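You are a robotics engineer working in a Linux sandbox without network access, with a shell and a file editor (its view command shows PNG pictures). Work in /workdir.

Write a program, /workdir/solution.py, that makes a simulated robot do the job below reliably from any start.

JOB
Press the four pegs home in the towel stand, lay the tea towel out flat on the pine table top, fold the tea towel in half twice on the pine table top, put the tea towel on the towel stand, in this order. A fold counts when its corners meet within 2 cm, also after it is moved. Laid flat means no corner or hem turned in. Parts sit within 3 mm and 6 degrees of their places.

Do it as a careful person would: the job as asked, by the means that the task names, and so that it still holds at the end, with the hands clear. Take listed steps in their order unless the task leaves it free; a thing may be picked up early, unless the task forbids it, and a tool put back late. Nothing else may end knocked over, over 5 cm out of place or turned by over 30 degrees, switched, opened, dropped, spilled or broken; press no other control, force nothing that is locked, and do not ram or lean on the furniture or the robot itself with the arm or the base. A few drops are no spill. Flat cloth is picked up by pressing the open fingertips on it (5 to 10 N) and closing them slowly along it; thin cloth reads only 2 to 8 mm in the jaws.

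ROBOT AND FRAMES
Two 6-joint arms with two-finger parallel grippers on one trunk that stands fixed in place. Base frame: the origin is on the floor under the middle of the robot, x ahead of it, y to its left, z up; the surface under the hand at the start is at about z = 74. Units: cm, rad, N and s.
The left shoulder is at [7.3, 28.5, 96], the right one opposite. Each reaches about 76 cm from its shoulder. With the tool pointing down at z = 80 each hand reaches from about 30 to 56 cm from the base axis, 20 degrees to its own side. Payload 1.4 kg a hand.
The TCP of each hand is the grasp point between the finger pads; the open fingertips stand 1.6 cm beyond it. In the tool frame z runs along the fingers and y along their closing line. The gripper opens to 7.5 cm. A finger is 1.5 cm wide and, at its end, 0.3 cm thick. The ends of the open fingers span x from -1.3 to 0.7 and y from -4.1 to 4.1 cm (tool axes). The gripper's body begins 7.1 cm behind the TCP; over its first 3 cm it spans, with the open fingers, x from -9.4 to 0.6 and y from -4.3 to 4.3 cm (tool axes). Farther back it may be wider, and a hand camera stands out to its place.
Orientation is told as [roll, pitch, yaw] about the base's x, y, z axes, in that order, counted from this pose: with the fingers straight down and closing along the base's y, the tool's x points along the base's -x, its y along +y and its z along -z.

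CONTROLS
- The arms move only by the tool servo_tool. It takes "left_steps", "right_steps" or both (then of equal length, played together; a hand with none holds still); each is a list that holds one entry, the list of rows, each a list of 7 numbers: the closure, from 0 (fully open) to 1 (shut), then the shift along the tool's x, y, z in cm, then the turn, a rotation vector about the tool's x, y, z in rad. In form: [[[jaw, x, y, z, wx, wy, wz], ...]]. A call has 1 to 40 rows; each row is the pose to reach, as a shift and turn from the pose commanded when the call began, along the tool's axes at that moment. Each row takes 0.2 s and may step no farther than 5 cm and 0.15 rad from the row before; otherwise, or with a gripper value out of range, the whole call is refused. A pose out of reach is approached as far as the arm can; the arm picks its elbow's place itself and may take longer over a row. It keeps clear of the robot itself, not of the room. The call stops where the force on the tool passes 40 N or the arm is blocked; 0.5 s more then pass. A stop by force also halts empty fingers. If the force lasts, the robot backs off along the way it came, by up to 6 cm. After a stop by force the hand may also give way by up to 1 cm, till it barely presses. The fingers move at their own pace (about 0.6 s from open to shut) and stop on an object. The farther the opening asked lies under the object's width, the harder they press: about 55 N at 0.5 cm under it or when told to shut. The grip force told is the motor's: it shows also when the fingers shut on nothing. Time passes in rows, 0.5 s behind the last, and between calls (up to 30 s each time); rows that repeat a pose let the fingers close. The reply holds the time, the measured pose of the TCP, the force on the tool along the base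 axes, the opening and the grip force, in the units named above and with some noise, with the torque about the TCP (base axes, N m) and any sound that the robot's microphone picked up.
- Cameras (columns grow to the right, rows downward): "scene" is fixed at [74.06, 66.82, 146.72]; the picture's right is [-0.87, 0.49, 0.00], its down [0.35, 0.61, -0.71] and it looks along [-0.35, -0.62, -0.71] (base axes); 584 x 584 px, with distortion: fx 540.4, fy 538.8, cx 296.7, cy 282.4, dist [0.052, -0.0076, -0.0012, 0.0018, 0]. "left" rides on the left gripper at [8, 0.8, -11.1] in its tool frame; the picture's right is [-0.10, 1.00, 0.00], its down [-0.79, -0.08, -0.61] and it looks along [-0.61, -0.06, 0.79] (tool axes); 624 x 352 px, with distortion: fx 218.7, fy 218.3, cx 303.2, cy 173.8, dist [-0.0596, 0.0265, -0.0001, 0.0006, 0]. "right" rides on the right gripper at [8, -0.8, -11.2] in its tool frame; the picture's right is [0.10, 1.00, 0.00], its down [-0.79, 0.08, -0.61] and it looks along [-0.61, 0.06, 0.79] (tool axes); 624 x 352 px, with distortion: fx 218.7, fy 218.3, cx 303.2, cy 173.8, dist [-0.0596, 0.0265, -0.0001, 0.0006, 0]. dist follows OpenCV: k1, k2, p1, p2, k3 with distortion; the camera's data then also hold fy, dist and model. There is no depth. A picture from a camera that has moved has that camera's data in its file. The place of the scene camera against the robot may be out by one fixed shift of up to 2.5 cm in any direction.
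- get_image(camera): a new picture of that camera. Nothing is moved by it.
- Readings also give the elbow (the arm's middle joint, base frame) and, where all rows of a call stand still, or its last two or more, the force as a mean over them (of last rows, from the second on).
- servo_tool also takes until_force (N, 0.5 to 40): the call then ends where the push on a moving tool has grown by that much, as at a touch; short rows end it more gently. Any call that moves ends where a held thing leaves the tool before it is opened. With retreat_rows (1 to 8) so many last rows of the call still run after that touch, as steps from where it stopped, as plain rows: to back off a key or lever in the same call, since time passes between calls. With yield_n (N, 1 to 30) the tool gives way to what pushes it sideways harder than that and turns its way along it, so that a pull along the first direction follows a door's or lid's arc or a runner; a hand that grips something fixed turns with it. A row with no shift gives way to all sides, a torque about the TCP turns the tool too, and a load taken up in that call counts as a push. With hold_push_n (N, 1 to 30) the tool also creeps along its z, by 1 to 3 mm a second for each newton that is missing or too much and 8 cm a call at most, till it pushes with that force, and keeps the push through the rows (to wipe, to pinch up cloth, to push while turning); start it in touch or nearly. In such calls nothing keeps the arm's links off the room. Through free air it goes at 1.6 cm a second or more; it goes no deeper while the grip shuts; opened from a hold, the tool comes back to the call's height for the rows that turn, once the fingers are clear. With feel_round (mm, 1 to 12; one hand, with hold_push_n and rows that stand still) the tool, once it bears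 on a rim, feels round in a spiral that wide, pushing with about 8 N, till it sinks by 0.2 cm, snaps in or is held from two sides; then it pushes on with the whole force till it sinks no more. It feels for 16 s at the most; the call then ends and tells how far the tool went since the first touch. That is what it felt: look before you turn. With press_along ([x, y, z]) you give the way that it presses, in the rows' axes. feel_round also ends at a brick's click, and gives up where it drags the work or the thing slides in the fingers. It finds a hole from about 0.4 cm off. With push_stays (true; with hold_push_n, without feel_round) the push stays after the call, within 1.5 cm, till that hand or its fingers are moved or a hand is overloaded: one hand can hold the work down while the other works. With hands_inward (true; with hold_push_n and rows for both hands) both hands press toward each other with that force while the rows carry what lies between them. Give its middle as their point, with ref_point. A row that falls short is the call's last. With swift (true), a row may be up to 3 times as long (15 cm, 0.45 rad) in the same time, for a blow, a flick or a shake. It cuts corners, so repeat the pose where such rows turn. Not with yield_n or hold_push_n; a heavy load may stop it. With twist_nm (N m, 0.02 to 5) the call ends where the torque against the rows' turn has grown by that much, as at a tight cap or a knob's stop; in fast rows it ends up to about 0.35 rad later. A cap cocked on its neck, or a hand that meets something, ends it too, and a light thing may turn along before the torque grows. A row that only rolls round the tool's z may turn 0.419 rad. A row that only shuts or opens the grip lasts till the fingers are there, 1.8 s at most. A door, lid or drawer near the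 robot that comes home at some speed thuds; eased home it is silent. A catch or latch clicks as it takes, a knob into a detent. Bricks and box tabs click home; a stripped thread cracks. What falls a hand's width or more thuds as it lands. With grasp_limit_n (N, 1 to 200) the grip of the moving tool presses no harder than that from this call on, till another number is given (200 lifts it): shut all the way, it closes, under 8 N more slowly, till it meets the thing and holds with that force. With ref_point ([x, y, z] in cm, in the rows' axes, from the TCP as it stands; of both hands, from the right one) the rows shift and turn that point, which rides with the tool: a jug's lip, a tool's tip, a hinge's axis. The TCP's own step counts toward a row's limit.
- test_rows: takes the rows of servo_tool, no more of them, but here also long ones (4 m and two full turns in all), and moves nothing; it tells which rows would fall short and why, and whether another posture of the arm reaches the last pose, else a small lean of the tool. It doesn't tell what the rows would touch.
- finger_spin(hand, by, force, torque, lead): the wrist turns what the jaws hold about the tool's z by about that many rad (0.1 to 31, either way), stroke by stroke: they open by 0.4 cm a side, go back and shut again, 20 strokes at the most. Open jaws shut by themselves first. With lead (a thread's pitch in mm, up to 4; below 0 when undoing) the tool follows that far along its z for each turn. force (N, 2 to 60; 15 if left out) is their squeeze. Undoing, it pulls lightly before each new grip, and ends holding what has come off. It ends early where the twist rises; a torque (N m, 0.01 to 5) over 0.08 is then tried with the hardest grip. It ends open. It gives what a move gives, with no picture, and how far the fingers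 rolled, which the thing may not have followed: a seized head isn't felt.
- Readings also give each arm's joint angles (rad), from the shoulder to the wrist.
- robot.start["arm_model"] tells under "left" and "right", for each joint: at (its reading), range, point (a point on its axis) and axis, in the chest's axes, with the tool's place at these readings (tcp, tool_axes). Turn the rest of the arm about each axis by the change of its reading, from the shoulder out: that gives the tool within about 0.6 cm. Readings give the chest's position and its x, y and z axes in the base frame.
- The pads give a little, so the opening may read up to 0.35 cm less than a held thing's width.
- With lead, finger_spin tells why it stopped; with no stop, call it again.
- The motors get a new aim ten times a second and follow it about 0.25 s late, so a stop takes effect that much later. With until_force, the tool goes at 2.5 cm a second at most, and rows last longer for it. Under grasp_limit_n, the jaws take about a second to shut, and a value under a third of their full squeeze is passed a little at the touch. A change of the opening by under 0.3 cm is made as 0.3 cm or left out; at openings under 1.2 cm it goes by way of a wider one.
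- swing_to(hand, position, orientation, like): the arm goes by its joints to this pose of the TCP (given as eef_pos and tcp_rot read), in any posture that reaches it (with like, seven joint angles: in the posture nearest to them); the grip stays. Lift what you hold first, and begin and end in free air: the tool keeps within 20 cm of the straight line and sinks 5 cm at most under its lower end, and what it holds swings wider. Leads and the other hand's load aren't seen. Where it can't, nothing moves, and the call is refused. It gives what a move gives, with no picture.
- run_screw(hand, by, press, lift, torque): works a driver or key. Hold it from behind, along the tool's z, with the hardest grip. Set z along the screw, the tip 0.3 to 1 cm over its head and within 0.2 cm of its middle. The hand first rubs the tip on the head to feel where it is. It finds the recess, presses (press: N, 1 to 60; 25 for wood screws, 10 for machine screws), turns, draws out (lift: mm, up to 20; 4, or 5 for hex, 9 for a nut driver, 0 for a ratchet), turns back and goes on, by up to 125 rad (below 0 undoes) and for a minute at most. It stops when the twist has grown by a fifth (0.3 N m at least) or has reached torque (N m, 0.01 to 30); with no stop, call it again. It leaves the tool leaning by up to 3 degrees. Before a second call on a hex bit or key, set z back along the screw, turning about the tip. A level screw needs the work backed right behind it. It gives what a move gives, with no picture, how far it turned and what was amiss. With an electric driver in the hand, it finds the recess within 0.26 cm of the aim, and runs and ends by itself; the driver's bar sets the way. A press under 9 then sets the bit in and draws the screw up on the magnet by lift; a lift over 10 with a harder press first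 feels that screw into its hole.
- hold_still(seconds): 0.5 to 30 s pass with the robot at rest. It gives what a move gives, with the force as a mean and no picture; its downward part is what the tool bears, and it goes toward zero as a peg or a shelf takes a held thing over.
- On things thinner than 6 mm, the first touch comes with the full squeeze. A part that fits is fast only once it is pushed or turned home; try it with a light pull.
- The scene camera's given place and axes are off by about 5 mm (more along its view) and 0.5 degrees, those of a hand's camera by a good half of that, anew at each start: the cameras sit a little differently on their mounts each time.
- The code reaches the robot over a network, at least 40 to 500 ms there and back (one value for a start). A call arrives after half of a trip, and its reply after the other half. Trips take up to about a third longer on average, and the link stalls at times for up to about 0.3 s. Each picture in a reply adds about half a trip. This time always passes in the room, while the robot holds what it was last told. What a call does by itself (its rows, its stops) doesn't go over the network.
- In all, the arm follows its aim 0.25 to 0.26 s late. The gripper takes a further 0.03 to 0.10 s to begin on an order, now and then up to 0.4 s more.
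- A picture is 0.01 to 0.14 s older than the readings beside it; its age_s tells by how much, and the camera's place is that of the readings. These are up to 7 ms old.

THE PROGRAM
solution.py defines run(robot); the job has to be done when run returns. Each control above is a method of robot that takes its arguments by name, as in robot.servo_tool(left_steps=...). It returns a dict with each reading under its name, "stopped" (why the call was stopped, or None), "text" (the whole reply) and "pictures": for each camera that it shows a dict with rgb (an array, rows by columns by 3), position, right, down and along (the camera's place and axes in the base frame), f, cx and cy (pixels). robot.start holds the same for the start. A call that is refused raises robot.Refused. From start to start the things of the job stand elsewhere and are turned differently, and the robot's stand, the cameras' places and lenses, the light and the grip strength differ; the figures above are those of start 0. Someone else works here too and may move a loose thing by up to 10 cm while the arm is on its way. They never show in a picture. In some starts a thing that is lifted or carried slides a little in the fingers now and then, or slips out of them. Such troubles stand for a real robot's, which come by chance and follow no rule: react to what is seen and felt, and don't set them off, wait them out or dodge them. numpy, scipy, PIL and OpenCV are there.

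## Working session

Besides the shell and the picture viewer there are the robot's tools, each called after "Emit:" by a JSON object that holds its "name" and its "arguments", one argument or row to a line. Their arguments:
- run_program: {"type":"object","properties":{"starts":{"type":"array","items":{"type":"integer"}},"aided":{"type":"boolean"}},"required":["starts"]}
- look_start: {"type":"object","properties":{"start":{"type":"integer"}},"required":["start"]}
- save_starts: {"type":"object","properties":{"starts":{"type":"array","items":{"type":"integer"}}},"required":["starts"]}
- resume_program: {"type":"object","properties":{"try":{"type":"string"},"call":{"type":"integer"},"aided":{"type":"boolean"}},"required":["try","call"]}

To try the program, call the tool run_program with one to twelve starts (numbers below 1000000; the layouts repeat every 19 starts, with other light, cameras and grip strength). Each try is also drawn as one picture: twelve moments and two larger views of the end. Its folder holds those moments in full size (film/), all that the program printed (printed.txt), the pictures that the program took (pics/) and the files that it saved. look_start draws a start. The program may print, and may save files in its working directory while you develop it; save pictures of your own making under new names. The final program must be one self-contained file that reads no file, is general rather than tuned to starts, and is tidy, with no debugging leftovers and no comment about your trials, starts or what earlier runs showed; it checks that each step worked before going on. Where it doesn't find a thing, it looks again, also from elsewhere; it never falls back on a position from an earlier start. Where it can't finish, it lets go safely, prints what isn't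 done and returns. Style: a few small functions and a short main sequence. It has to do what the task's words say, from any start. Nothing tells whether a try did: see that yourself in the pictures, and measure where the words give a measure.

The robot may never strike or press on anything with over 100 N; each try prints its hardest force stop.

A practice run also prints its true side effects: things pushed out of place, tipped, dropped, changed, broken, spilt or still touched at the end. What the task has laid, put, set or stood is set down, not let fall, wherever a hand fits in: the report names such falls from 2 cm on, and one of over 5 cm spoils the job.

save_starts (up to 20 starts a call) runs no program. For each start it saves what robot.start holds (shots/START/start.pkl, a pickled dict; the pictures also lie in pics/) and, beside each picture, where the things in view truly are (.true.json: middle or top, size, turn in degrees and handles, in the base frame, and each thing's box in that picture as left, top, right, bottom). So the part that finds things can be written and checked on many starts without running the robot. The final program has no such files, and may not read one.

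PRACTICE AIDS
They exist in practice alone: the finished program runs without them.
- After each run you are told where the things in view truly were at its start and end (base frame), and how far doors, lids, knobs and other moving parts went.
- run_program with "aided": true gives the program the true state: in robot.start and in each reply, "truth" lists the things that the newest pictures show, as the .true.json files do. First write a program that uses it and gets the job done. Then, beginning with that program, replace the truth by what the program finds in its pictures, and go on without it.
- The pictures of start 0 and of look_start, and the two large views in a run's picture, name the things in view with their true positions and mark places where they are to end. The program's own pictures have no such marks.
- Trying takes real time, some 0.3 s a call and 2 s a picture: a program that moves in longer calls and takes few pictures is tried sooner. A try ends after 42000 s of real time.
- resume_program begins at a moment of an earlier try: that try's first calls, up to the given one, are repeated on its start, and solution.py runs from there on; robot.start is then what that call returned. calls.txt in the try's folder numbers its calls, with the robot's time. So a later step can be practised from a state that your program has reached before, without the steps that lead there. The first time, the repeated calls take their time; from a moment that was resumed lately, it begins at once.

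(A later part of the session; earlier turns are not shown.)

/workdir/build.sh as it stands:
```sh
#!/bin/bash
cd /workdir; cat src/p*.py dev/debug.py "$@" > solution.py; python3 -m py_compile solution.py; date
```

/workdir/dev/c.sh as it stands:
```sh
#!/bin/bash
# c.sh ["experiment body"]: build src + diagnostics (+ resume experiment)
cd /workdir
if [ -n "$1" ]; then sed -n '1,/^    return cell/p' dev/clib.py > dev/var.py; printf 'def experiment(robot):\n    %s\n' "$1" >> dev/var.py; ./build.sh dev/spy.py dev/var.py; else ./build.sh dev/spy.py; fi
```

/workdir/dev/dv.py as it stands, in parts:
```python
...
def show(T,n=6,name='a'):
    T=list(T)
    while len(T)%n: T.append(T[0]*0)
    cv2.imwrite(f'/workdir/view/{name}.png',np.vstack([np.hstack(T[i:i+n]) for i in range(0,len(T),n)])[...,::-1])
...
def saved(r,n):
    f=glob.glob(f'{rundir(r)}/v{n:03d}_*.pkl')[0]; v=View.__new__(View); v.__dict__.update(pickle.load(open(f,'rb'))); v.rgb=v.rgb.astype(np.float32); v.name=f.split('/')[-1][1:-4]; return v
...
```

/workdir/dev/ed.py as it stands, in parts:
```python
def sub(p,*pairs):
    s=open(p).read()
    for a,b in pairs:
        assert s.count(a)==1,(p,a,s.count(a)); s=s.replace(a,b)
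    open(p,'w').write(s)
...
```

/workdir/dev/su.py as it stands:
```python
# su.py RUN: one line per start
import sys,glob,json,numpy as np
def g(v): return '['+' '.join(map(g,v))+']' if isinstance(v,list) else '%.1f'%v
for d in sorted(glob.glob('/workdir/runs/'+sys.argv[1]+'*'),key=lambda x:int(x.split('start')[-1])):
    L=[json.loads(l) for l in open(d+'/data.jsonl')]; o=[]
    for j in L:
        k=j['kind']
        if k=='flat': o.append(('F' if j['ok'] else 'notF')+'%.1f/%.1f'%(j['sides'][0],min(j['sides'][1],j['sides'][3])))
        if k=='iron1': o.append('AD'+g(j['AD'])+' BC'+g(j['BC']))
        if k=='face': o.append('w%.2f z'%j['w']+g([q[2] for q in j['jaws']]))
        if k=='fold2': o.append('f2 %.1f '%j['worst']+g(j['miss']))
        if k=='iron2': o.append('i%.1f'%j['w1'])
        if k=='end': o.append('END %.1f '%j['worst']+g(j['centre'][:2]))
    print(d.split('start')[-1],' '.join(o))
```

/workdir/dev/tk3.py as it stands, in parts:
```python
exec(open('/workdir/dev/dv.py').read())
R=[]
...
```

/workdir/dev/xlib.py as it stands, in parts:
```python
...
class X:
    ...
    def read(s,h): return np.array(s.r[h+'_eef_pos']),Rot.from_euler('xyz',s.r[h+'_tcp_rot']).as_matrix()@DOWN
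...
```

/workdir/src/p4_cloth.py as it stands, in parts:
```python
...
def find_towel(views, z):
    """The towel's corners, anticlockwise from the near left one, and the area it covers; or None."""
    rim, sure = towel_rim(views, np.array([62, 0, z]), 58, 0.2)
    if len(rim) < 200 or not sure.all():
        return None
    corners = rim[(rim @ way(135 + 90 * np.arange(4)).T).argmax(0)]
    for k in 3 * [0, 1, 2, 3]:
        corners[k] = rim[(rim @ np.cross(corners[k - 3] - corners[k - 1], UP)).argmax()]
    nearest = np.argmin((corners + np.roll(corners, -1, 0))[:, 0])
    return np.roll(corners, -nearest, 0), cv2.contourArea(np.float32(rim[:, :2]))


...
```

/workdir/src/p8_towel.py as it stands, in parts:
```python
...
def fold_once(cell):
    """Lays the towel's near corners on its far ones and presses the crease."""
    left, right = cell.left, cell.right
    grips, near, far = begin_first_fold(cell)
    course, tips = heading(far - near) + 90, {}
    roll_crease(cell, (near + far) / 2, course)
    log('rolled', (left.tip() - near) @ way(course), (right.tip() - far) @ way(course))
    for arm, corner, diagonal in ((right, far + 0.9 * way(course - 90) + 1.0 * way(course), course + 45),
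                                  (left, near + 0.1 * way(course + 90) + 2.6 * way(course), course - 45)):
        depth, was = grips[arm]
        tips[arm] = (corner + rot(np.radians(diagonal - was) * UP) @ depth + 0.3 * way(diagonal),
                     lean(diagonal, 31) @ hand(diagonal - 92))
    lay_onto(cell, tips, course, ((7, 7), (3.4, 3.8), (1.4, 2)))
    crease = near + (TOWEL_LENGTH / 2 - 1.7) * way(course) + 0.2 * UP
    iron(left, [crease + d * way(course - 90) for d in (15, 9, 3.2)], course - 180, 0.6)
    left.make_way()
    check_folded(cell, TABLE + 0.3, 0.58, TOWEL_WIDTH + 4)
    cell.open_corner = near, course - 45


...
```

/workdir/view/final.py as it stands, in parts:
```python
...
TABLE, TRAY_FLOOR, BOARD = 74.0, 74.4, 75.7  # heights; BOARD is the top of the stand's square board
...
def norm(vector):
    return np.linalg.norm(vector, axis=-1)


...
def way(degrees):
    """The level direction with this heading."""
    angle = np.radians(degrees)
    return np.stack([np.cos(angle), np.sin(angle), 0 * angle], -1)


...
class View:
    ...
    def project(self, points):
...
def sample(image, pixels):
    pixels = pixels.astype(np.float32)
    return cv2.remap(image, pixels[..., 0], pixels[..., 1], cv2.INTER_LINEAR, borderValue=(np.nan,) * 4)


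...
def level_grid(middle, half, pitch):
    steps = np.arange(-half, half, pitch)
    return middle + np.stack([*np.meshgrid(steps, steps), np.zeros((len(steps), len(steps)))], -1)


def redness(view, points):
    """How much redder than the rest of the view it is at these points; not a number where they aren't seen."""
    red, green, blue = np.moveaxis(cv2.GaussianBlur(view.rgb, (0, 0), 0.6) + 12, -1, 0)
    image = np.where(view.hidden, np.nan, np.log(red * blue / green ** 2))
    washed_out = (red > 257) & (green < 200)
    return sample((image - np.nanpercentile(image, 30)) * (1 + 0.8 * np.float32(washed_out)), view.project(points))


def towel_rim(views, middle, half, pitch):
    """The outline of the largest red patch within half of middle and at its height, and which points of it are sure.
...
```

```bash
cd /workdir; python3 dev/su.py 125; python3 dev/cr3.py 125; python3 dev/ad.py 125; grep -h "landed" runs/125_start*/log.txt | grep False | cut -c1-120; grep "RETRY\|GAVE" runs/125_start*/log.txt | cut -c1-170
```

```text
204 w0.18 z[-2.4] w0.15 z[-1.0] F33.2/39.2 w0.18 z[-1.9] w0.18 z[-1.3] AD[0.6 -0.4 0.2] BC[2.1 0.2 0.9] w0.27 z[-2.0 -2.2] f2 3.0 [[0.4 -0.5 0.4] [0.0 1.5 0.0] [-0.0 -1.5 0.0] [-0.1 -1.2 0.2]] i3.0 w0.33 z[-1.0 2.0 -1.4 -1.6] i2.6 w0.33 z[-1.4 1.9 -1.6 -1.8] i2.5 w0.36 z[-1.5 0.1 -2.0 -2.0] i2.1 END 2.1 [1.2 -2.8]
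205 w0.16 z[-2.0] w0.18 z[-2.0] F33.4/39.2 w0.18 z[-1.6] w0.18 z[-2.1] AD[0.2 0.1 0.2] BC[1.1 0.7 0.5] w0.26 z[-2.6 -2.4] f2 1.0 [[-0.1 -0.3 0.3] [0.5 0.2 -0.1] [-0.5 -0.2 0.1] [-0.5 0.1 0.2]] i1.0 w0.38 z[-3.1 -1.3 -2.6 -3.0] i1.2
206 w0.17 z[-2.2] w0.20 z[-2.1] F33.6/37.7 w0.17 z[-1.5] w0.17 z[-1.4] AD[-0.3 -0.9 0.2] BC[1.8 -0.4 1.3] w0.25 z[-1.8 -2.1] f2 1.0 [[0.7 -0.1 0.5] [-0.1 0.1 -0.1] [0.1 -0.1 0.1] [-0.1 0.6 0.2]] i1.0 w0.42 z[-2.4 -2.1 -2.5 -2.5] i1.2 END 1.2 [0.3 -0.9]
207 w0.17 z[-2.3] w0.19 z[-1.3] notF33.0/38.9 w0.17 z[-1.9] w0.19 z[-2.0] F33.1/39.2 w0.15 z[-1.8] w0.19 z[-1.4] AD[-0.5 -0.8 0.3] BC[2.0 -0.2 1.1] w0.25 z[-1.8 -1.8] f2 1.6 [[0.8 -0.9 0.6] [-0.1 0.3 -0.1] [0.1 -0.3 0.1] [0.2 -0.1 0.3]] i1.6 w0.40 z[-3.0 -1.5 -2.5 -2.7] i2.2 END 2.2 [0.1 -0.1]
208 w0.21 z[-2.4] w0.15 z[-1.6] F33.2/39.6 w0.17 z[-2.2] w0.19 z[-1.4] AD[-0.0 -0.2 0.2] BC[1.5 0.0 0.2] w0.27 z[-1.8 -1.5] f2 1.4 [[-0.3 0.7 0.3] [0.3 0.1 -0.1] [-0.3 -0.1 0.1] [-0.7 1.1 0.2]] i1.4 w0.40 z[-1.6 -0.6 -1.4 -1.4] i1.4 END 1.4 [1.7 0.7]
209 w0.17 z[-2.0] w0.17 z[-1.7] F33.4/39.1 w0.17 z[-1.5] w0.17 z[-1.8] AD[0.3 -0.6 0.2] BC[2.5 -0.4 0.7] w0.25 z[-2.0 -2.3] f2 1.1 [[0.7 -0.2 0.4] [0.0 0.4 -0.1] [-0.0 -0.4 0.1] [0.2 -0.2 0.2]] i1.0 w0.40 z[-1.6 -1.2 -1.9 -1.9] i1.2 END 1.2 [1.5 -0.4]
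210 w0.16 z[-1.9] w0.19 z[-1.2] F33.6/39.4 w0.16 z[-1.6] w0.19 z[-0.8] AD[-0.2 -0.2 0.2] BC[3.6 -0.6 0.4] w0.26 z[-2.5 -2.2] f2 1.1 [[0.6 -0.3 0.3] [0.1 0.1 -0.1] [-0.1 -0.1 0.1] [0.1 0.7 0.2]] i1.1 w0.38 z[-2.9 -0.7 -1.4 -2.4] i1.7 END 1.7 [0.5 -1.0]
211 w0.18 z[-1.8] w0.16 z[-1.0] F33.4/39.6 w0.13 z[-1.2] w0.18 z[-1.8] AD[0.8 0.3 0.1] BC[1.4 0.9 0.6] w0.26 z[-2.6 -2.2] f2 1.0 [[0.2 -0.5 0.4] [0.5 0.1 -0.1] [-0.5 -0.1 0.1] [0.2 -0.2 0.2]] i1.0 w0.40 z[-3.0 -1.6 -2.6 -2.6] i1.1 END 1.1 [0.7 0.1]
212 w0.18 z[-1.8] w0.15 z[-1.1] F33.5/39.6 w0.18 z[-1.2] w0.18 z[-1.4] AD[-0.5 -0.3 0.1] BC[1.9 0.3 0.4] w0.26 z[-3.1 -2.8] f2 0.8 [[0.3 -0.5 0.4] [0.1 0.1 -0.1] [-0.1 -0.1 0.1] [0.1 0.3 0.2]] i0.8 w0.41 z[-2.3 -1.3 -1.9 -2.0] i0.9 END 0.9 [1.1 -0.1]
213 w0.19 z[-2.5] w0.19 z[-1.6] F33.1/39.3 w0.17 z[-1.7] w0.19 z[-1.9] AD[0.2 -0.2 0.2] BC[1.4 0.3 0.3] w0.26 z[-2.2 -1.9] f2 1.1 [[0.7 0.1 0.3] [0.2 0.0 -0.1] [-0.2 -0.0 0.1] [0.6 0.7 0.2]] i1.0 w0.41 z[-1.5 -1.2 -1.8 -1.1] i1.1 END 1.1 [1.0 -1.7]
214 w0.19 z[-2.3] w0.18 z[-1.0] F33.3/39.4 w0.19 z[-1.6] w0.18 z[-1.4] AD[0.5 -0.2 0.2] BC[1.9 0.2 0.2] w0.26 z[-2.5 -2.1] f2 1.6 [[0.3 -0.1 0.5] [0.3 0.7 0.0] [-0.3 -0.7 0.0] [0.0 -0.0 0.4]] i1.6 w0.40 z[-2.4 -0.8 -2.5 -2.5] i1.9 END 1.9 [0.8 0.1]
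215 w0.18 z[-2.1] w0.18 z[-1.8] F33.4/39.4 w0.15 z[-1.8] w0.18 z[-1.6] AD[0.5 -0.4 0.2] BC[2.1 -0.0 1.2] w0.24 z[-2.1 -2.0] f2 2.2 [[0.8 -1.0 0.4] [0.1 1.1 0.0] [-0.1 -1.1 0.0] [0.2 -1.0 0.2]] i2.2 w0.36 z[-2.6 -0.9 -2.5 -2.8] i2.7 END 2.7 [0.9 -0.6]
     look: Lb  Ax  Az  Ay  Bx Bz | rel: Lb Ax Az Dmove| f1 Lb AD | pressed Lb AD sum | f2
204  20.6  13.2  13.2  -1.4  10.6  12.9 |  18.3   2.2   2.9   1.6  -1.1 |   0.1 |  20.0   0.6  39.4 |   0.6
205  20.2  11.9  14.0  -1.7  11.1  12.1 |  18.5   3.0   3.5   1.0  -0.9 |   0.5 |  19.3   0.1  38.5 |  -0.4
206  19.4  12.5  13.1  -2.3  11.4  13.0 |  18.4   2.5   3.1   0.7  -2.7 |  -0.1 |  18.8  -0.3  38.0 |  -0.6
207  20.2  13.0  13.2  -1.5  12.3  13.1 |  18.2   2.9   2.7   0.9  -2.0 |  -0.2 |  18.7  -0.5  38.0 |  -0.8
208  18.7  11.5  13.1  -1.2   9.8  13.6 |  18.3   2.1   3.0   1.3  -1.2 |   0.2 |  19.2  -0.1  38.5 |  -0.4
209  20.3  13.8  13.4  -2.2  11.8  12.6 |  18.9   2.6   3.2   1.1  -3.5 |   0.4 |  19.6   0.3  39.0 |   0.0
210  20.4  12.7  12.6  -0.6  10.1  13.4 |  18.3   2.6   2.6   2.1  -2.9 |   0.3 |  18.8  -0.3  37.9 |  -1.0
211  20.2  12.5  13.3  -1.4  12.2  12.5 |  18.5   3.4   3.1   0.5  -2.2 |   1.2 |  19.4   0.1  38.6 |  -0.3
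212  20.3  13.3  13.2  -1.9  13.0  13.1 |  18.3   2.3   2.9   1.3  -2.8 |  -0.2 |  19.0  -0.5  38.5 |  -0.8
213  19.7  12.7  14.0  -2.0  10.8  13.0 |  18.5   3.3   3.4   0.4  -0.6 |   0.4 |  19.4   0.0  38.7 |  -0.6
214  20.3  12.8  13.1  -1.4  10.2  12.9 |  18.8   2.6   2.9   1.0  -0.9 |   0.4 |  19.8   0.4  39.2 |  -0.1
215  20.1  12.4  13.4  -2.0  12.1  13.6 |  18.7   2.4   3.2   1.2  -1.2 |   0.2 |  19.9   0.6  39.3 |  -0.0
[20.03 12.69 13.3  -1.64 11.28 12.98 18.49  2.65  3.04  1.1  -1.83  0.27 19.33  0.03 38.63 -0.36]
[0.5  0.61 0.37 0.46 0.96 0.42 0.21 0.4  0.25 0.45 0.93 0.36 0.42 0.36 0.49 0.43]
12 [ 0.32  0.16  0.26 -0.13 -0.15 -0.1   0.67 -0.19  0.33  0.01  0.44  0.28  1.    0.97  0.98  0.89]
14 [ 0.34  0.24  0.28 -0.17 -0.05 -0.08  0.64 -0.21  0.3  -0.01  0.42  0.21  0.98  0.9   1.    0.87]
15 [ 0.29  0.19  0.18 -0.15 -0.14 -0.21  0.46 -0.29  0.25  0.04  0.31  0.16  0.89  0.88  0.87  1.  ]
D-A (fold2 along, left): after fold1 | before scoop | in jaws(-z,x) | at release | after | ironed | stack jaws | end      C-B: fold1 | f2 | ironed | end    AD-BC: f2 | ironed | end
204 -0.4 -0.6 | -0.5 -0.4 | -0.2 -0.3 | -0.2 -0.3 | -0.5 -0.6 | -0.6 -0.7 | -0.4 -0.3 | -0.8 -0.7   #  0.2 -2.1 | -0.1 -3.0 | -0.1 -3.0 |  0.0 -2.1   #  0.2 -0.8 |  0.2 -0.8 |  0.7 -0.4 |
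206 -0.9  0.3 | -0.7  0.6 | -0.3  0.8 | -0.3  0.8 | -0.8  0.6 | -0.7  0.6 | -0.6  0.9 | -0.8  0.8   # -0.4 -1.8 |  0.3 -0.2 |  0.2 -0.3 |  0.1 -0.1   #  0.3  0.2 |  0.3  0.3 |  0.4  0.3 |
207 -0.8  0.5 | -0.5  0.8 |  0.1  0.8 |  0.1  0.9 | -0.5  0.8 | -0.5  0.8 | -0.3  1.1 | -0.7  1.1   # -0.2 -2.0 |  0.2 -0.7 |  0.2 -0.7 | -0.2 -1.1   #  0.5 -0.5 |  0.5 -0.5 |  0.4 -0.9 |
208 -0.2  0.0 | -0.2  0.2 |  0.3  0.1 |  0.3  0.1 | -0.4  0.4 | -0.4  0.4 | -0.2  0.6 | -0.7  0.6   #  0.0 -1.5 | -0.5 -0.3 | -0.5 -0.3 | -0.5 -0.3   # -0.5  0.9 | -0.5  0.9 | -0.7  0.5 |
209 -0.6 -0.3 | -0.6  0.0 | -0.3 -0.0 | -0.3  0.1 | -0.5 -0.0 | -0.5 -0.1 | -0.4  0.1 | -0.6 -0.2   # -0.4 -2.5 | -0.0 -0.9 | -0.1 -0.8 |  0.1 -0.9   #  0.5 -0.2 |  0.5 -0.2 |  0.6 -0.1 |
210 -0.2  0.2 | -0.2  0.4 |  0.3  0.7 |  0.5  0.7 | -0.5  1.0 | -0.4  1.0 | -0.0  1.2 | -0.7  1.0   # -0.6 -3.6 | -0.2 -0.1 | -0.1 -0.1 | -0.1 -0.5   #  0.4  0.2 |  0.4  0.2 | -0.1 -0.9 |
211  0.3 -0.8 |  0.0 -0.1 |  0.4  0.1 |  0.4  0.2 |  0.0  0.3 |  0.1  0.2 |  0.3  0.3 |  0.1  0.4   #  0.9 -1.4 | -1.0 -0.1 | -1.0 -0.1 | -1.0 -0.0   #  0.2 -0.4 |  0.2 -0.4 |  0.4 -0.5 |
212 -0.3  0.5 | -0.1  0.6 |  0.3  0.6 |  0.5  0.6 | -0.2  0.8 | -0.3  0.7 | -0.3  1.0 | -0.4  0.8   #  0.3 -1.9 | -0.2 -0.3 | -0.3 -0.2 | -0.2 -0.3   #  0.2 -0.1 |  0.1 -0.1 |  0.3  0.1 |
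213 -0.2 -0.2 | -0.3  0.1 |  0.3  0.2 |  0.2  0.2 | -0.2  0.6 | -0.1  0.5 |  0.2  0.4 | -0.0  0.5   #  0.3 -1.4 | -0.5 -0.0 | -0.4 -0.0 | -0.1  0.2   #  0.7  0.4 |  0.6  0.5 |  0.5  0.7 |
214 -0.2 -0.5 | -0.2 -0.4 |  0.4 -0.3 |  0.4 -0.2 | -0.3  0.1 | -0.3  0.0 | -0.1  0.2 | -0.5 -0.0   #  0.2 -1.9 | -0.6 -1.4 | -0.6 -1.4 | -0.4 -1.8   #  0.2 -0.0 |  0.2 -0.1 |  0.1 -0.3 |
215 -0.4 -0.5 | -0.5 -0.4 |  0.2 -0.3 |  0.2 -0.2 | -0.5  0.0 | -0.5  0.0 | -0.4  0.2 | -0.8 -0.0   # -0.0 -2.1 | -0.1 -2.2 | -0.2 -2.2 |  0.3 -2.2   #  0.5 -1.0 |  0.4 -1.0 |  0.8 -1.1 |
runs/125_start204/log.txt: 836.2 c628 p161 RETRY left behind [1.56, 3.13, 0.0]
runs/125_start204/log.txt: 907.8 c690 p176 RETRY left behind [1.76, 2.23, 0.0]
runs/125_start205/log.txt: 909.3 c628 p159 GAVE UP the towel is not to be seen
runs/125_start211/log.txt: 144.1 c93 p26 RETRY the peg did not go into its hole
runs/125_start211/log.txt: 388.1 c260 p70 RETRY the peg did not go into its hole
```

```bash
cd /workdir; tail -12 runs/125_start205/log.txt | cut -c1-200; ls runs/125_start205/*.pkl | tail -8; cat > /tmp/v.py <<'EOF'
exec(open('/workdir/dev/dv.py').read())
T=[]
for n in range(155,159):
    v=saved('125_start205',n); im=v.rgb.astype(np.uint8).copy(); im[v.hidden>0]//=2; im=cv2.resize(im,(400,int(400*im.shape[0]/im.shape[1]))); c=np.zeros((400,400,3),np.uint8); c[:im.shape[0]]=im
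    cv2.putText(c,v.name,(3,13),0,0.42,(0,90,255),1,cv2.LINE_AA); T.append(c)
show(T,4)
EOF
python3 /tmp/v.py
```

```text
 654.7 c462 p115 lag right [1.81, -1.05, 0.0]
 654.7 c462 p115 lag left [-1.29, 0.79, 0.0]
 693.4 c481 p118 folded 0.5 [19.09, 33.51, 20.13, 32.87]
 710.9 c495 p123 edge grip right 2.38 25.42 0
 770.5 c533 p133 close look True 0.16 0.4
 775.9 c539 p135 lag right [0.21, -0.14, 0.0]
 775.9 c539 p135 lag left [0.2, 0.15, 0.0]
 810.3 c561 p141 folded 0.25 [19.62, 16.1, 20.88, 15.97]
 828.9 c575 p146 edge grip left 2.35 24.08 15
 850.2 c593 p150 stand again [51.73, 41.74, -13.97] [51.74, 41.76, -13.81]
 863.3 c597 p151 lag left [-0.25, 0.03, 0.0]
 909.3 c628 p159 GAVE UP the towel is not to be seen
runs/125_start205/v152_scene.pkl
runs/125_start205/v153_scene.pkl
runs/125_start205/v154_left.pkl
runs/125_start205/v155_left.pkl
runs/125_start205/v156_scene.pkl
runs/125_start205/v157_right.pkl
runs/125_start205/v158_right.pkl
runs/125_start205/v159_left.pkl
```

View /workdir/view/a.png

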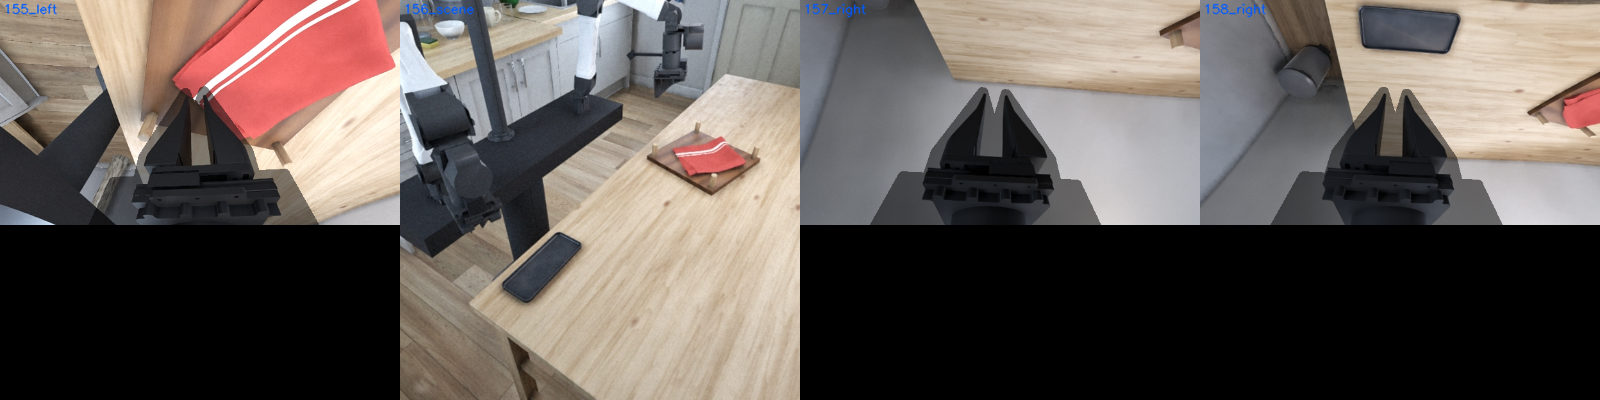

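```bash
cd /workdir; cat > /tmp/v.py <<'EOF'
exec(open('/workdir/dev/dv.py').read())
v=saved('125_start205',156); z=BOARD+0.6
rim,sure=towel_rim([v],np.array([62,0,z]),58,0.2); print(len(rim),sure.mean(),rim.min(0),rim.max(0))
g=level_grid(np.array([62,0,z]),58,0.2); red=redness(v,g); im=np.nan_to_num(sample(v.rgb,v.project(g))).astype(np.uint8)
m=np.dstack([np.uint8(np.clip(np.nan_to_num(red)*255,0,255))]*3); m[red>0.24,1]=255
show([im[::-1].copy(),m[::-1].copy()],2)
EOF
python3 /tmp/v.py
```

```text
339 0.9646017699115044 [41.  27.8 76.3] [65.4 57.8 76.3]
```

View /workdir/view/a.png

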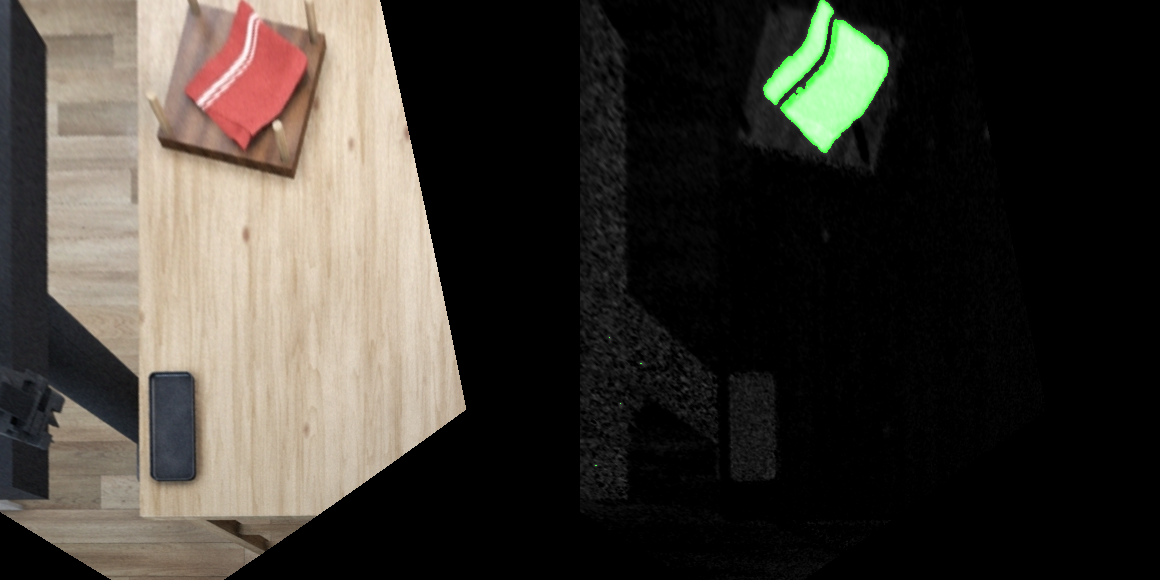

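```bash
cd /workdir; cp -r src src_125; cat > /tmp/e.py <<'EOF'
exec(open('dev/ed.py').read())
sub('src/p4_cloth.py',('np.array([62, 0, z]), 58, 0.2','np.array([62, 8, z]), 66, 0.2'))
sub('src/p8_towel.py',('+ 1.0 * way(course), course + 45','- 0.6 * way(course), course + 45'),('+ 2.6 * way(course), course - 45','+ 2.9 * way(course), course - 45'))
EOF
python3 /tmp/e.py; cat > /tmp/v.py <<'EOF'
exec(open('/workdir/dev/dv.py').read())
v=saved('125_start205',156); z=BOARD+0.6
t=time.time(); c,a=find_towel([v],z); print(time.time()-t,c,a/1360,norm(c-np.roll(c,-1,0)),c.mean(0))
EOF
python3 /tmp/v.py; for r in 120 121 123 124 125; do for d in runs/${r}_start*; do grep folded $d/log.txt | tail -1 | cut -d' ' -f4- ; done; done | python3 -c "
import sys,re,numpy as np
X=np.array([[float(x) for x in re.findall(r'[\d.]+',l.split('folded')[1])] for l in sys.stdin if 'folded' in l]); X=X[X[:,0]<0.4]; print(len(X),np.sort(X[:,0])[-6:],np.sort(X[:,1:].max(1))[-6:])"; python3 dev/sh.py 125_start204 2>&1 | tail -1; cat dev/sh.py | head -20; sed -n '/c57[0-9] /,$p' runs/125_start204/log.txt | cut -c1-150
```

```text
0.05162763595581055 [[52.2 57.6 76.3]
 [41.  39.2 76.3]
 [53.  27.8 76.3]
 [65.4 46.  76.3]] 0.28319117459126947 [21.54 16.55 22.02 17.57] [52.9  42.65 76.3 ]
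59 [0.28 0.28 0.28 0.28 0.29 0.29] [22.5  23.02 23.26 23.41 23.58 23.92]
IndexError: list index out of range
# sh.py RUN n,n,a-b [size] [fit|hand|full|table] [cols]
exec(open('/workdir/dev/dv.py').read())
r=sys.argv[1]; ns=[]
for p in sys.argv[2].split(','): a=list(map(int,p.split('-'))); ns+=range(a[0],a[-1]+1)
size=int(sys.argv[3]) if len(sys.argv)>3 else 200; mode=sys.argv[4] if len(sys.argv)>4 else 'fit'
try: F=pickle.load(open(rundir(r)+'/fits.pk','rb'))
except Exception: F=[]
T=[]
for n in [n for n in ns if glob.glob(f"{rundir(r)}/v{n:03d}_*")]:
    v=saved(r,n); f=[x for x in F if x[0]==n]; lab=v.name[:5]+' '+' '.join('%.2f'%x[2] for x in f[-2:]); uv=[x[1] for x in f[-4:]]
    if mode in ('hand','table','tip','full') and v.truth: uv=uv+[v.project(np.array(t['own_corners'])) for t in v.truth if t['name']=='tea towel']
    if mode=='tip' and 'scene' not in v.name:
        p,Rr=v.pose; uv=uv+[v.project(p+np.array([[x,y*v.width/2,1.6] for x in (-1.3,0.7) for y in (-1,1)])@Rr.T)]
    if 'scene' in v.name:
        P=v.project(np.array([[x,y,z] for x in (32,82) for y in ((-44,8) if mode!='full' else (-44,55)) for z in (74,84)],float)); P=np.clip(P,0,584); box=(*((P.min(0)+P.max(0))/2),(P.max(0)-P.min(0)).max()/2)
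    else: box=(303,176,312) if mode=='full' else (303,150,150) if mode=='table' else (310,120,45) if mode=='tip' else (310,130,80)
    T.append(tile2(v,uv[-1:] if mode=='fit' else uv,lab,size,None if mode=='fit' and f else box))
show(T,int(sys.argv[5]) if len(sys.argv)>5 else min(len(T),1200//size))
```

```bash
cd /workdir; dev/c.sh
```

```text
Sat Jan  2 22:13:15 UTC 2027
```

Emit:
{"name": "run_program", "arguments": {
  "starts": [216,217,218,219,220,221,222,223,224,225,226,227],
  "aided": true
}}

```text
start 216: the program ran to its end; ended at 852 s after 636 calls; force stops 0; side effects: none; picture: runs/126_start216/film.png
truly, at the start (base frame, cm): towel stand middle [48.9, 41.0, 74.8], turned -74.0 degrees; pine peg middle [37.4, -23.5, 77.4], turned -94.0 degrees; pine peg middle [37.1, -28.7, 77.4], turned -94.0 degrees; pine peg middle [36.8, -33.9, 77.4], turned -94.0 degrees; pine peg middle [36.5, -39.1, 77.4], turned -94.0 degrees; tea towel middle [58.4, -30.1, 75.2], its own corners [[44.1, -16.2, 74.1], [46.0, -40.5, 74.1], [71.2, -42.8, 74.1], [70.9, -19.5, 74.1]], 48% lying open; pine table top top [69.5, 40.0, 74.0], turned -90.0 degrees; towel stand top [48.9, 41.0, 75.7], turned -74.0 degrees; peg tray middle [37.0, -31.3, 74.6], turned -94.0 degrees
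truly, at the end (base frame, cm): towel stand middle [48.4, 40.7, 74.8], turned -74.0 degrees; pine peg middle [63.5, 32.3, 77.5], turned -16.0 degrees; pine peg middle [56.9, 55.8, 77.5], turned 13.0 degrees; pine peg middle [33.3, 49.1, 77.5], turned 28.0 degrees; pine peg middle [40.0, 25.6, 77.5], turned 3.0 degrees; tea towel middle [49.4, 41.4, 76.5], its own corners [[39.0, 37.3, 76.3], [38.4, 36.4, 75.8], [38.1, 36.9, 75.9], [39.1, 37.3, 76.1]], 26% lying open; pine table top top [69.5, 40.0, 74.0], turned -90.0 degrees; towel stand top [48.4, 40.7, 75.7], turned -74.0 degrees; peg tray middle [36.9, -31.3, 74.6], turned -94.0 degrees
real s 1717

start 217: the program ran to its end; ended at 1108 s after 680 calls; force stops 0; side effects: none; picture: runs/126_start217/film.png
truly, at the start (base frame, cm): towel stand middle [50.2, 30.3, 74.8], turned -72.0 degrees; pine peg middle [37.4, -20.1, 77.4], turned -91.0 degrees; pine peg middle [37.3, -25.3, 77.4], turned -91.0 degrees; pine peg middle [37.3, -30.5, 77.4], turned -91.0 degrees; pine peg middle [37.2, -35.7, 77.4], turned -91.0 degrees; tea towel middle [58.4, -30.1, 75.2], its own corners [[44.1, -16.2, 74.1], [46.0, -40.5, 74.1], [71.2, -42.8, 74.1], [70.9, -19.5, 74.1]], 48% lying open; pine table top top [69.5, 40.0, 74.0], turned -90.0 degrees; towel stand top [50.2, 30.3, 75.7], turned -72.0 degrees; peg tray middle [37.3, -27.9, 74.6], turned -91.0 degrees
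truly, at the end (base frame, cm): towel stand middle [49.6, 30.3, 74.8], turned -73.0 degrees; pine peg middle [34.4, 38.3, 77.5], turned -2.0 degrees; pine peg middle [57.6, 45.5, 77.5], turned 1.0 degrees; pine peg middle [64.9, 22.2, 77.5], turned -18.0 degrees; pine peg middle [41.7, 14.8, 77.6], turned -18.0 degrees; tea towel middle [50.3, 30.9, 76.4], its own corners [[39.3, 25.5, 76.2], [39.2, 25.5, 75.8], [38.8, 26.2, 75.9], [39.6, 25.9, 76.1]], 27% lying open; pine table top top [69.5, 40.0, 74.0], turned -90.0 degrees; towel stand top [49.6, 30.3, 75.7], turned -73.0 degrees; peg tray middle [37.3, -27.9, 74.6], turned -91.0 degrees
real s 2094

start 218: the program ran to its end; ended at 937 s after 653 calls; force stops 0; side effects: none; picture: runs/126_start218/film.png
truly, at the start (base frame, cm): towel stand middle [50.0, 35.6, 74.8], turned -95.0 degrees; pine peg middle [37.8, -24.1, 77.4], turned -89.0 degrees; pine peg middle [37.9, -29.3, 77.4], turned -89.0 degrees; pine peg middle [38.0, -34.5, 77.4], turned -89.0 degrees; pine peg middle [38.1, -39.7, 77.4], turned -89.0 degrees; tea towel middle [58.4, -30.1, 75.2], its own corners [[44.1, -16.2, 74.1], [46.0, -40.5, 74.1], [71.2, -42.8, 74.1], [70.9, -19.5, 74.1]], 48% lying open; pine table top top [69.5, 40.0, 74.0], turned -90.0 degrees; towel stand top [50.0, 35.6, 75.7], turned -95.0 degrees; peg tray middle [37.9, -31.9, 74.6], turned -89.0 degrees
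truly, at the end (base frame, cm): towel stand middle [49.4, 35.3, 74.8], turned -95.0 degrees; pine peg middle [62.7, 46.4, 77.5], turned -2.0 degrees; pine peg middle [38.3, 48.6, 77.5], turned 20.0 degrees; pine peg middle [60.5, 22.1, 77.5], turned -4.0 degrees; pine peg middle [36.2, 24.2, 77.5], turned 0.0 degrees; tea towel middle [50.4, 35.2, 76.5], its own corners [[38.6, 34.0, 76.2], [38.7, 34.9, 75.8], [38.8, 35.0, 76.0], [38.9, 35.1, 76.1]], 25% lying open; pine table top top [69.5, 40.0, 74.0], turned -90.0 degrees; towel stand top [49.4, 35.3, 75.7], turned -95.0 degrees; peg tray middle [37.9, -31.9, 74.6], turned -89.0 degrees
real s 1891

start 219: the program ran to its end; ended at 962 s after 657 calls; force stops 0; side effects: none; picture: runs/126_start219/film.png
truly, at the start (base frame, cm): towel stand middle [51.4, 29.5, 74.8], turned -75.0 degrees; pine peg middle [36.8, -19.6, 77.4], turned -87.0 degrees; pine peg middle [37.1, -24.8, 77.4], turned -87.0 degrees; pine peg middle [37.3, -30.0, 77.4], turned -87.0 degrees; pine peg middle [37.6, -35.2, 77.4], turned -87.0 degrees; tea towel middle [58.4, -30.1, 75.2], its own corners [[44.1, -16.2, 74.1], [46.0, -40.5, 74.1], [71.2, -42.8, 74.1], [70.9, -19.5, 74.1]], 48% lying open; pine table top top [69.5, 40.0, 74.0], turned -90.0 degrees; towel stand top [51.4, 29.5, 75.7], turned -75.0 degrees; peg tray middle [37.2, -27.4, 74.6], turned -87.0 degrees
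truly, at the end (base frame, cm): towel stand middle [51.2, 29.4, 74.8], turned -75.0 degrees; pine peg middle [36.2, 38.1, 77.5], turned -3.0 degrees; pine peg middle [59.9, 44.3, 77.5], turned 0.0 degrees; pine peg middle [66.2, 20.7, 77.5], turned -14.0 degrees; pine peg middle [42.6, 14.5, 77.5], turned -17.0 degrees; tea towel middle [52.3, 29.9, 76.3], its own corners [[41.4, 25.1, 76.3], [41.1, 25.1, 75.8], [40.9, 25.1, 76.0], [41.2, 25.0, 76.1]], 27% lying open; pine table top top [69.5, 40.0, 74.0], turned -90.0 degrees; towel stand top [51.2, 29.4, 75.7], turned -75.0 degrees; peg tray middle [37.2, -27.4, 74.6], turned -87.0 degrees
real s 1923

start 220: the program ran to its end; ended at 89 s after 62 calls; force stops 0; side effects: none; picture: runs/126_start220/film.png
truly, at the start (base frame, cm): towel stand middle [51.5, 37.4, 74.8], turned -100.0 degrees; pine peg middle [36.8, -21.0, 77.4], turned -94.0 degrees; pine peg middle [36.4, -26.2, 77.4], turned -94.0 degrees; pine peg middle [36.1, -31.4, 77.4], turned -94.0 degrees; pine peg middle [35.8, -36.5, 77.4], turned -94.0 degrees; tea towel middle [58.4, -30.1, 75.2], its own corners [[44.1, -16.2, 74.1], [46.0, -40.5, 74.1], [71.2, -42.8, 74.1], [70.9, -19.5, 74.1]], 48% lying open; pine table top top [69.5, 40.0, 74.0], turned -90.0 degrees; towel stand top [51.5, 37.4, 75.7], turned -100.0 degrees; peg tray middle [36.3, -28.8, 74.6], turned -94.0 degrees
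truly, at the end (base frame, cm): towel stand middle [51.5, 37.4, 74.8], turned -100.0 degrees; pine peg middle [36.8, -21.0, 77.4], turned -94.0 degrees; pine peg middle [36.4, -26.2, 77.4], turned -94.0 degrees; pine peg middle [36.1, -31.4, 77.4], turned -94.0 degrees; pine peg middle [35.8, -36.5, 77.4], turned -94.0 degrees; tea towel middle [58.4, -30.1, 75.2], its own corners [[44.1, -16.2, 74.1], [46.0, -40.5, 74.1], [71.2, -42.8, 74.1], [70.9, -19.5, 74.1]], 48% lying open; pine table top top [69.5, 40.0, 74.0], turned -90.0 degrees; towel stand top [51.5, 37.4, 75.7], turned -100.0 degrees; peg tray middle [36.3, -28.8, 74.6], turned -94.0 degrees
Stopped because the cameras could not be matched to the stand. Not done: press the four pegs home; lay the towel out flat; fold it in half; fold it in half again; put it on the stand.
real s 92

start 221: the program ran to its end; ended at 784 s after 610 calls; force stops 0; side effects: none; picture: runs/126_start221/film.png
truly, at the start (base frame, cm): towel stand middle [51.6, 34.6, 74.8], turned -71.0 degrees; pine peg middle [36.3, -24.1, 77.4], turned -87.0 degrees; pine peg middle [36.5, -29.3, 77.4], turned -87.0 degrees; pine peg middle [36.7, -34.5, 77.4], turned -87.0 degrees; pine peg middle [37.0, -39.7, 77.4], turned -87.0 degrees; tea towel middle [58.4, -30.1, 75.2], its own corners [[44.1, -16.2, 74.1], [46.0, -40.5, 74.1], [71.2, -42.8, 74.1], [70.9, -19.5, 74.1]], 48% lying open; pine table top top [69.5, 40.0, 74.0], turned -90.0 degrees; towel stand top [51.6, 34.6, 75.7], turned -71.0 degrees; peg tray middle [36.6, -31.9, 74.6], turned -87.0 degrees
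truly, at the end (base frame, cm): towel stand middle [51.6, 34.6, 74.8], turned -71.0 degrees; pine peg middle [59.3, 50.1, 77.5], turned 3.0 degrees; pine peg middle [36.2, 42.3, 77.5], turned 14.0 degrees; pine peg middle [67.0, 27.0, 77.5], turned 11.0 degrees; pine peg middle [44.0, 19.2, 77.5], turned -8.0 degrees; tea towel middle [52.7, 35.0, 76.6], its own corners [[41.9, 30.3, 76.3], [42.2, 30.0, 75.8], [42.2, 30.3, 75.9], [42.3, 31.9, 76.1]], 23% lying open; pine table top top [69.5, 40.0, 74.0], turned -90.0 degrees; towel stand top [51.6, 34.6, 75.7], turned -71.0 degrees; peg tray middle [36.6, -31.9, 74.6], turned -87.0 degrees
real s 1632

start 222: the program ran to its end; ended at 1237 s after 807 calls; force stops 0; side effects: none; picture: runs/126_start222/film.png
truly, at the start (base frame, cm): towel stand middle [51.1, 26.8, 74.8], turned -111.0 degrees; pine peg middle [37.1, -19.8, 77.4], turned -92.0 degrees; pine peg middle [36.9, -25.0, 77.4], turned -92.0 degrees; pine peg middle [36.7, -30.2, 77.4], turned -92.0 degrees; pine peg middle [36.5, -35.4, 77.4], turned -92.0 degrees; tea towel middle [58.4, -30.0, 75.2], its own corners [[44.1, -16.1, 74.1], [46.0, -40.4, 74.1], [71.2, -42.7, 74.1], [70.9, -19.5, 74.1]], 48% lying open; pine table top top [69.5, 40.0, 74.0], turned -90.0 degrees; towel stand top [51.1, 26.8, 75.7], turned -111.0 degrees; peg tray middle [36.8, -27.6, 74.6], turned -92.0 degrees
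truly, at the end (base frame, cm): towel stand middle [51.1, 26.8, 74.8], turned -111.0 degrees; pine peg middle [66.8, 33.9, 77.5], turned -13.0 degrees; pine peg middle [44.0, 42.6, 77.5], turned 3.0 degrees; pine peg middle [35.3, 19.7, 77.5], turned -35.0 degrees; pine peg middle [58.1, 11.1, 77.5], turned -19.0 degrees; tea towel middle [53.4, 26.9, 76.4], its own corners [[41.4, 27.8, 76.3], [41.8, 28.5, 75.8], [40.8, 28.4, 76.0], [41.4, 27.8, 76.1]], 27% lying open; pine table top top [69.5, 40.0, 74.0], turned -90.0 degrees; towel stand top [51.1, 26.8, 75.7], turned -111.0 degrees; peg tray middle [36.8, -27.6, 74.6], turned -92.0 degrees
Trying a peg again: the peg did not go into its hole.
Trying a peg again: the peg did not go into its hole.
Trying a peg again: the peg did not go into its hole.
real s 2193

start 223: the program ran to its end; ended at 907 s after 714 calls; force stops 0; side effects: none; picture: runs/126_start223/film.png
truly, at the start (base frame, cm): towel stand middle [52.2, 27.8, 74.8], turned -106.0 degrees; pine peg middle [36.8, -23.6, 77.4], turned -91.0 degrees; pine peg middle [36.7, -28.8, 77.4], turned -91.0 degrees; pine peg middle [36.6, -34.0, 77.4], turned -91.0 degrees; pine peg middle [36.5, -39.2, 77.4], turned -91.0 degrees; tea towel middle [58.4, -30.1, 75.2], its own corners [[44.1, -16.2, 74.1], [46.0, -40.5, 74.1], [71.2, -42.8, 74.1], [70.9, -19.5, 74.1]], 48% lying open; pine table top top [69.5, 40.0, 74.0], turned -90.0 degrees; towel stand top [52.2, 27.8, 75.7], turned -106.0 degrees; peg tray middle [36.6, -31.4, 74.6], turned -91.0 degrees
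truly, at the end (base frame, cm): towel stand middle [51.9, 27.8, 74.8], turned -107.0 degrees; pine peg middle [67.1, 36.0, 77.5], turned -15.0 degrees; pine peg middle [43.7, 42.9, 77.5], turned 4.0 degrees; pine peg middle [60.2, 12.6, 77.5], turned -12.0 degrees; pine peg middle [36.7, 19.6, 77.5], turned -11.0 degrees; tea towel middle [51.9, 26.9, 76.8], its own corners [[40.7, 28.1, 76.3], [40.9, 29.3, 75.8], [41.1, 29.4, 76.0], [41.4, 29.4, 76.2]], 22% lying open; pine table top top [69.5, 40.0, 74.0], turned -90.0 degrees; towel stand top [51.9, 27.8, 75.7], turned -107.0 degrees; peg tray middle [36.6, -31.5, 74.6], turned -91.0 degrees
real s 1927

start 224: the program ran to its end; ended at 897 s after 678 calls; force stops 0; side effects: none; picture: runs/126_start224/film.png
truly, at the start (base frame, cm): towel stand middle [51.7, 41.1, 74.8], turned -104.0 degrees; pine peg middle [36.8, -19.1, 77.4], turned -89.0 degrees; pine peg middle [36.9, -24.3, 77.4], turned -89.0 degrees; pine peg middle [36.9, -29.5, 77.4], turned -89.0 degrees; pine peg middle [37.0, -34.7, 77.4], turned -89.0 degrees; tea towel middle [58.4, -30.1, 75.2], its own corners [[44.1, -16.2, 74.1], [46.0, -40.5, 74.1], [71.2, -42.8, 74.1], [70.9, -19.5, 74.1]], 48% lying open; pine table top top [69.5, 40.0, 74.0], turned -90.0 degrees; towel stand top [51.7, 41.1, 75.7], turned -104.0 degrees; peg tray middle [36.9, -26.9, 74.6], turned -89.0 degrees
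truly, at the end (base frame, cm): towel stand middle [51.6, 41.1, 74.8], turned -104.0 degrees; pine peg middle [60.5, 26.3, 77.5], turned -26.0 degrees; pine peg middle [42.7, 55.9, 77.5], turned 19.0 degrees; pine peg middle [66.4, 49.9, 77.5], turned 9.0 degrees; pine peg middle [36.8, 32.2, 77.5], turned 14.0 degrees; tea towel middle [54.3, 40.5, 76.2], its own corners [[42.8, 37.6, 76.3], [42.6, 39.7, 75.8], [41.4, 38.2, 76.0], [41.7, 38.7, 76.1]], 29% lying open; pine table top top [69.5, 40.0, 74.0], turned -90.0 degrees; towel stand top [51.6, 41.1, 75.7], turned -104.0 degrees; peg tray middle [36.9, -26.9, 74.6], turned -89.0 degrees
real s 1887

start 225: the program ran to its end; ended at 301 s after 186 calls; force stops 0; side effects: none; picture: runs/126_start225/film.png
truly, at the start (base frame, cm): towel stand middle [49.5, 39.2, 74.8], turned -81.0 degrees; pine peg middle [36.6, -23.7, 77.4], turned -91.0 degrees; pine peg middle [36.5, -28.9, 77.4], turned -91.0 degrees; pine peg middle [36.4, -34.1, 77.4], turned -91.0 degrees; pine peg middle [36.3, -39.3, 77.4], turned -91.0 degrees; tea towel middle [58.4, -30.1, 75.2], its own corners [[44.1, -16.2, 74.1], [46.0, -40.5, 74.1], [71.2, -42.8, 74.1], [70.9, -19.5, 74.1]], 48% lying open; pine table top top [69.5, 40.0, 74.0], turned -90.0 degrees; towel stand top [49.5, 39.2, 75.7], turned -81.0 degrees; peg tray middle [36.4, -31.5, 74.6], turned -91.0 degrees
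truly, at the end (base frame, cm): towel stand middle [49.5, 39.2, 74.8], turned -81.0 degrees; pine peg middle [40.3, -3.8, 77.0], turned -63.0 degrees; pine peg middle [36.5, -28.9, 77.4], turned -91.0 degrees; pine peg middle [36.4, -34.1, 77.4], turned -91.0 degrees; pine peg middle [36.3, -39.3, 77.4], turned -91.0 degrees; tea towel middle [58.4, -30.1, 75.2], its own corners [[44.1, -16.2, 74.1], [46.0, -40.5, 74.1], [71.2, -42.8, 74.1], [70.9, -19.5, 74.1]], 48% lying open; pine table top top [69.5, 40.0, 74.0], turned -90.0 degrees; towel stand top [49.5, 39.2, 75.7], turned -81.0 degrees; peg tray middle [36.4, -31.5, 74.6], turned -91.0 degrees
Trying a peg again: the peg did not go into its hole.
Trying a peg again: the peg is not in the fingers.
Trying a peg again: the peg is not in the fingers.
Trying a peg again: the peg is not in the fingers.
Trying a peg again: the peg is not in the fingers.
Stopped because a peg could not be brought into its hole. Not done: press the four pegs home; lay the towel out flat; fold it in half; fold it in half again; put it on the stand.
real s 266

start 226: the program ran to its end; ended at 859 s after 633 calls; force stops 0; side effects: none; picture: runs/126_start226/film.png
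truly, at the start (base frame, cm): towel stand middle [49.2, 34.2, 74.8], turned -74.0 degrees; pine peg middle [37.0, -23.4, 77.4], turned -89.0 degrees; pine peg middle [37.1, -28.6, 77.4], turned -89.0 degrees; pine peg middle [37.1, -33.8, 77.4], turned -89.0 degrees; pine peg middle [37.2, -39.0, 77.4], turned -89.0 degrees; tea towel middle [58.4, -30.1, 75.2], its own corners [[44.1, -16.2, 74.1], [46.0, -40.5, 74.1], [71.2, -42.8, 74.1], [70.9, -19.5, 74.1]], 48% lying open; pine table top top [69.5, 40.0, 74.0], turned -90.0 degrees; towel stand top [49.2, 34.2, 75.7], turned -74.0 degrees; peg tray middle [37.1, -31.2, 74.6], turned -89.0 degrees
truly, at the end (base frame, cm): towel stand middle [49.1, 34.2, 74.8], turned -74.0 degrees; pine peg middle [57.5, 49.3, 77.5], turned 5.0 degrees; pine peg middle [34.0, 42.6, 77.5], turned 13.0 degrees; pine peg middle [64.2, 25.8, 77.5], turned -3.0 degrees; pine peg middle [40.7, 19.2, 77.5], turned -5.0 degrees; tea towel middle [50.0, 35.1, 76.4], its own corners [[38.9, 29.5, 76.1], [39.0, 29.5, 75.8], [38.9, 30.1, 75.9], [39.2, 30.4, 76.1]], 27% lying open; pine table top top [69.5, 40.0, 74.0], turned -90.0 degrees; towel stand top [49.1, 34.2, 75.7], turned -74.0 degrees; peg tray middle [37.1, -31.2, 74.6], turned -89.0 degrees
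real s 1801

start 227: the program ran to its end; ended at 915 s after 613 calls; force stops 0; side effects: none; picture: runs/126_start227/film.png
truly, at the start (base frame, cm): towel stand middle [51.1, 36.0, 74.8], turned -68.0 degrees; pine peg middle [37.5, -20.9, 77.4], turned -89.0 degrees; pine peg middle [37.6, -26.1, 77.4], turned -89.0 degrees; pine peg middle [37.7, -31.3, 77.4], turned -89.0 degrees; pine peg middle [37.8, -36.5, 77.4], turned -89.0 degrees; tea towel middle [58.4, -30.1, 75.2], its own corners [[44.1, -16.2, 74.1], [46.0, -40.5, 74.1], [71.2, -42.8, 74.1], [70.9, -19.5, 74.1]], 48% lying open; pine table top top [69.5, 40.0, 74.0], turned -90.0 degrees; towel stand top [51.1, 36.0, 75.7], turned -68.0 degrees; peg tray middle [37.7, -28.7, 74.6], turned -89.0 degrees
truly, at the end (base frame, cm): towel stand middle [51.0, 36.0, 74.8], turned -68.0 degrees; pine peg middle [66.9, 29.3, 77.5], turned -18.0 degrees; pine peg middle [57.6, 51.9, 77.5], turned 7.0 degrees; pine peg middle [35.0, 42.6, 77.5], turned 24.0 degrees; pine peg middle [44.2, 20.0, 77.5], turned -3.0 degrees; tea towel middle [51.8, 36.2, 76.3], its own corners [[42.1, 29.5, 76.3], [41.2, 29.8, 75.8], [40.8, 30.0, 75.9], [42.0, 29.7, 76.2]], 26% lying open; pine table top top [69.5, 40.0, 74.0], turned -90.0 degrees; towel stand top [51.0, 36.0, 75.7], turned -68.0 degrees; peg tray middle [37.7, -28.7, 74.6], turned -89.0 degrees
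real s 1784
```

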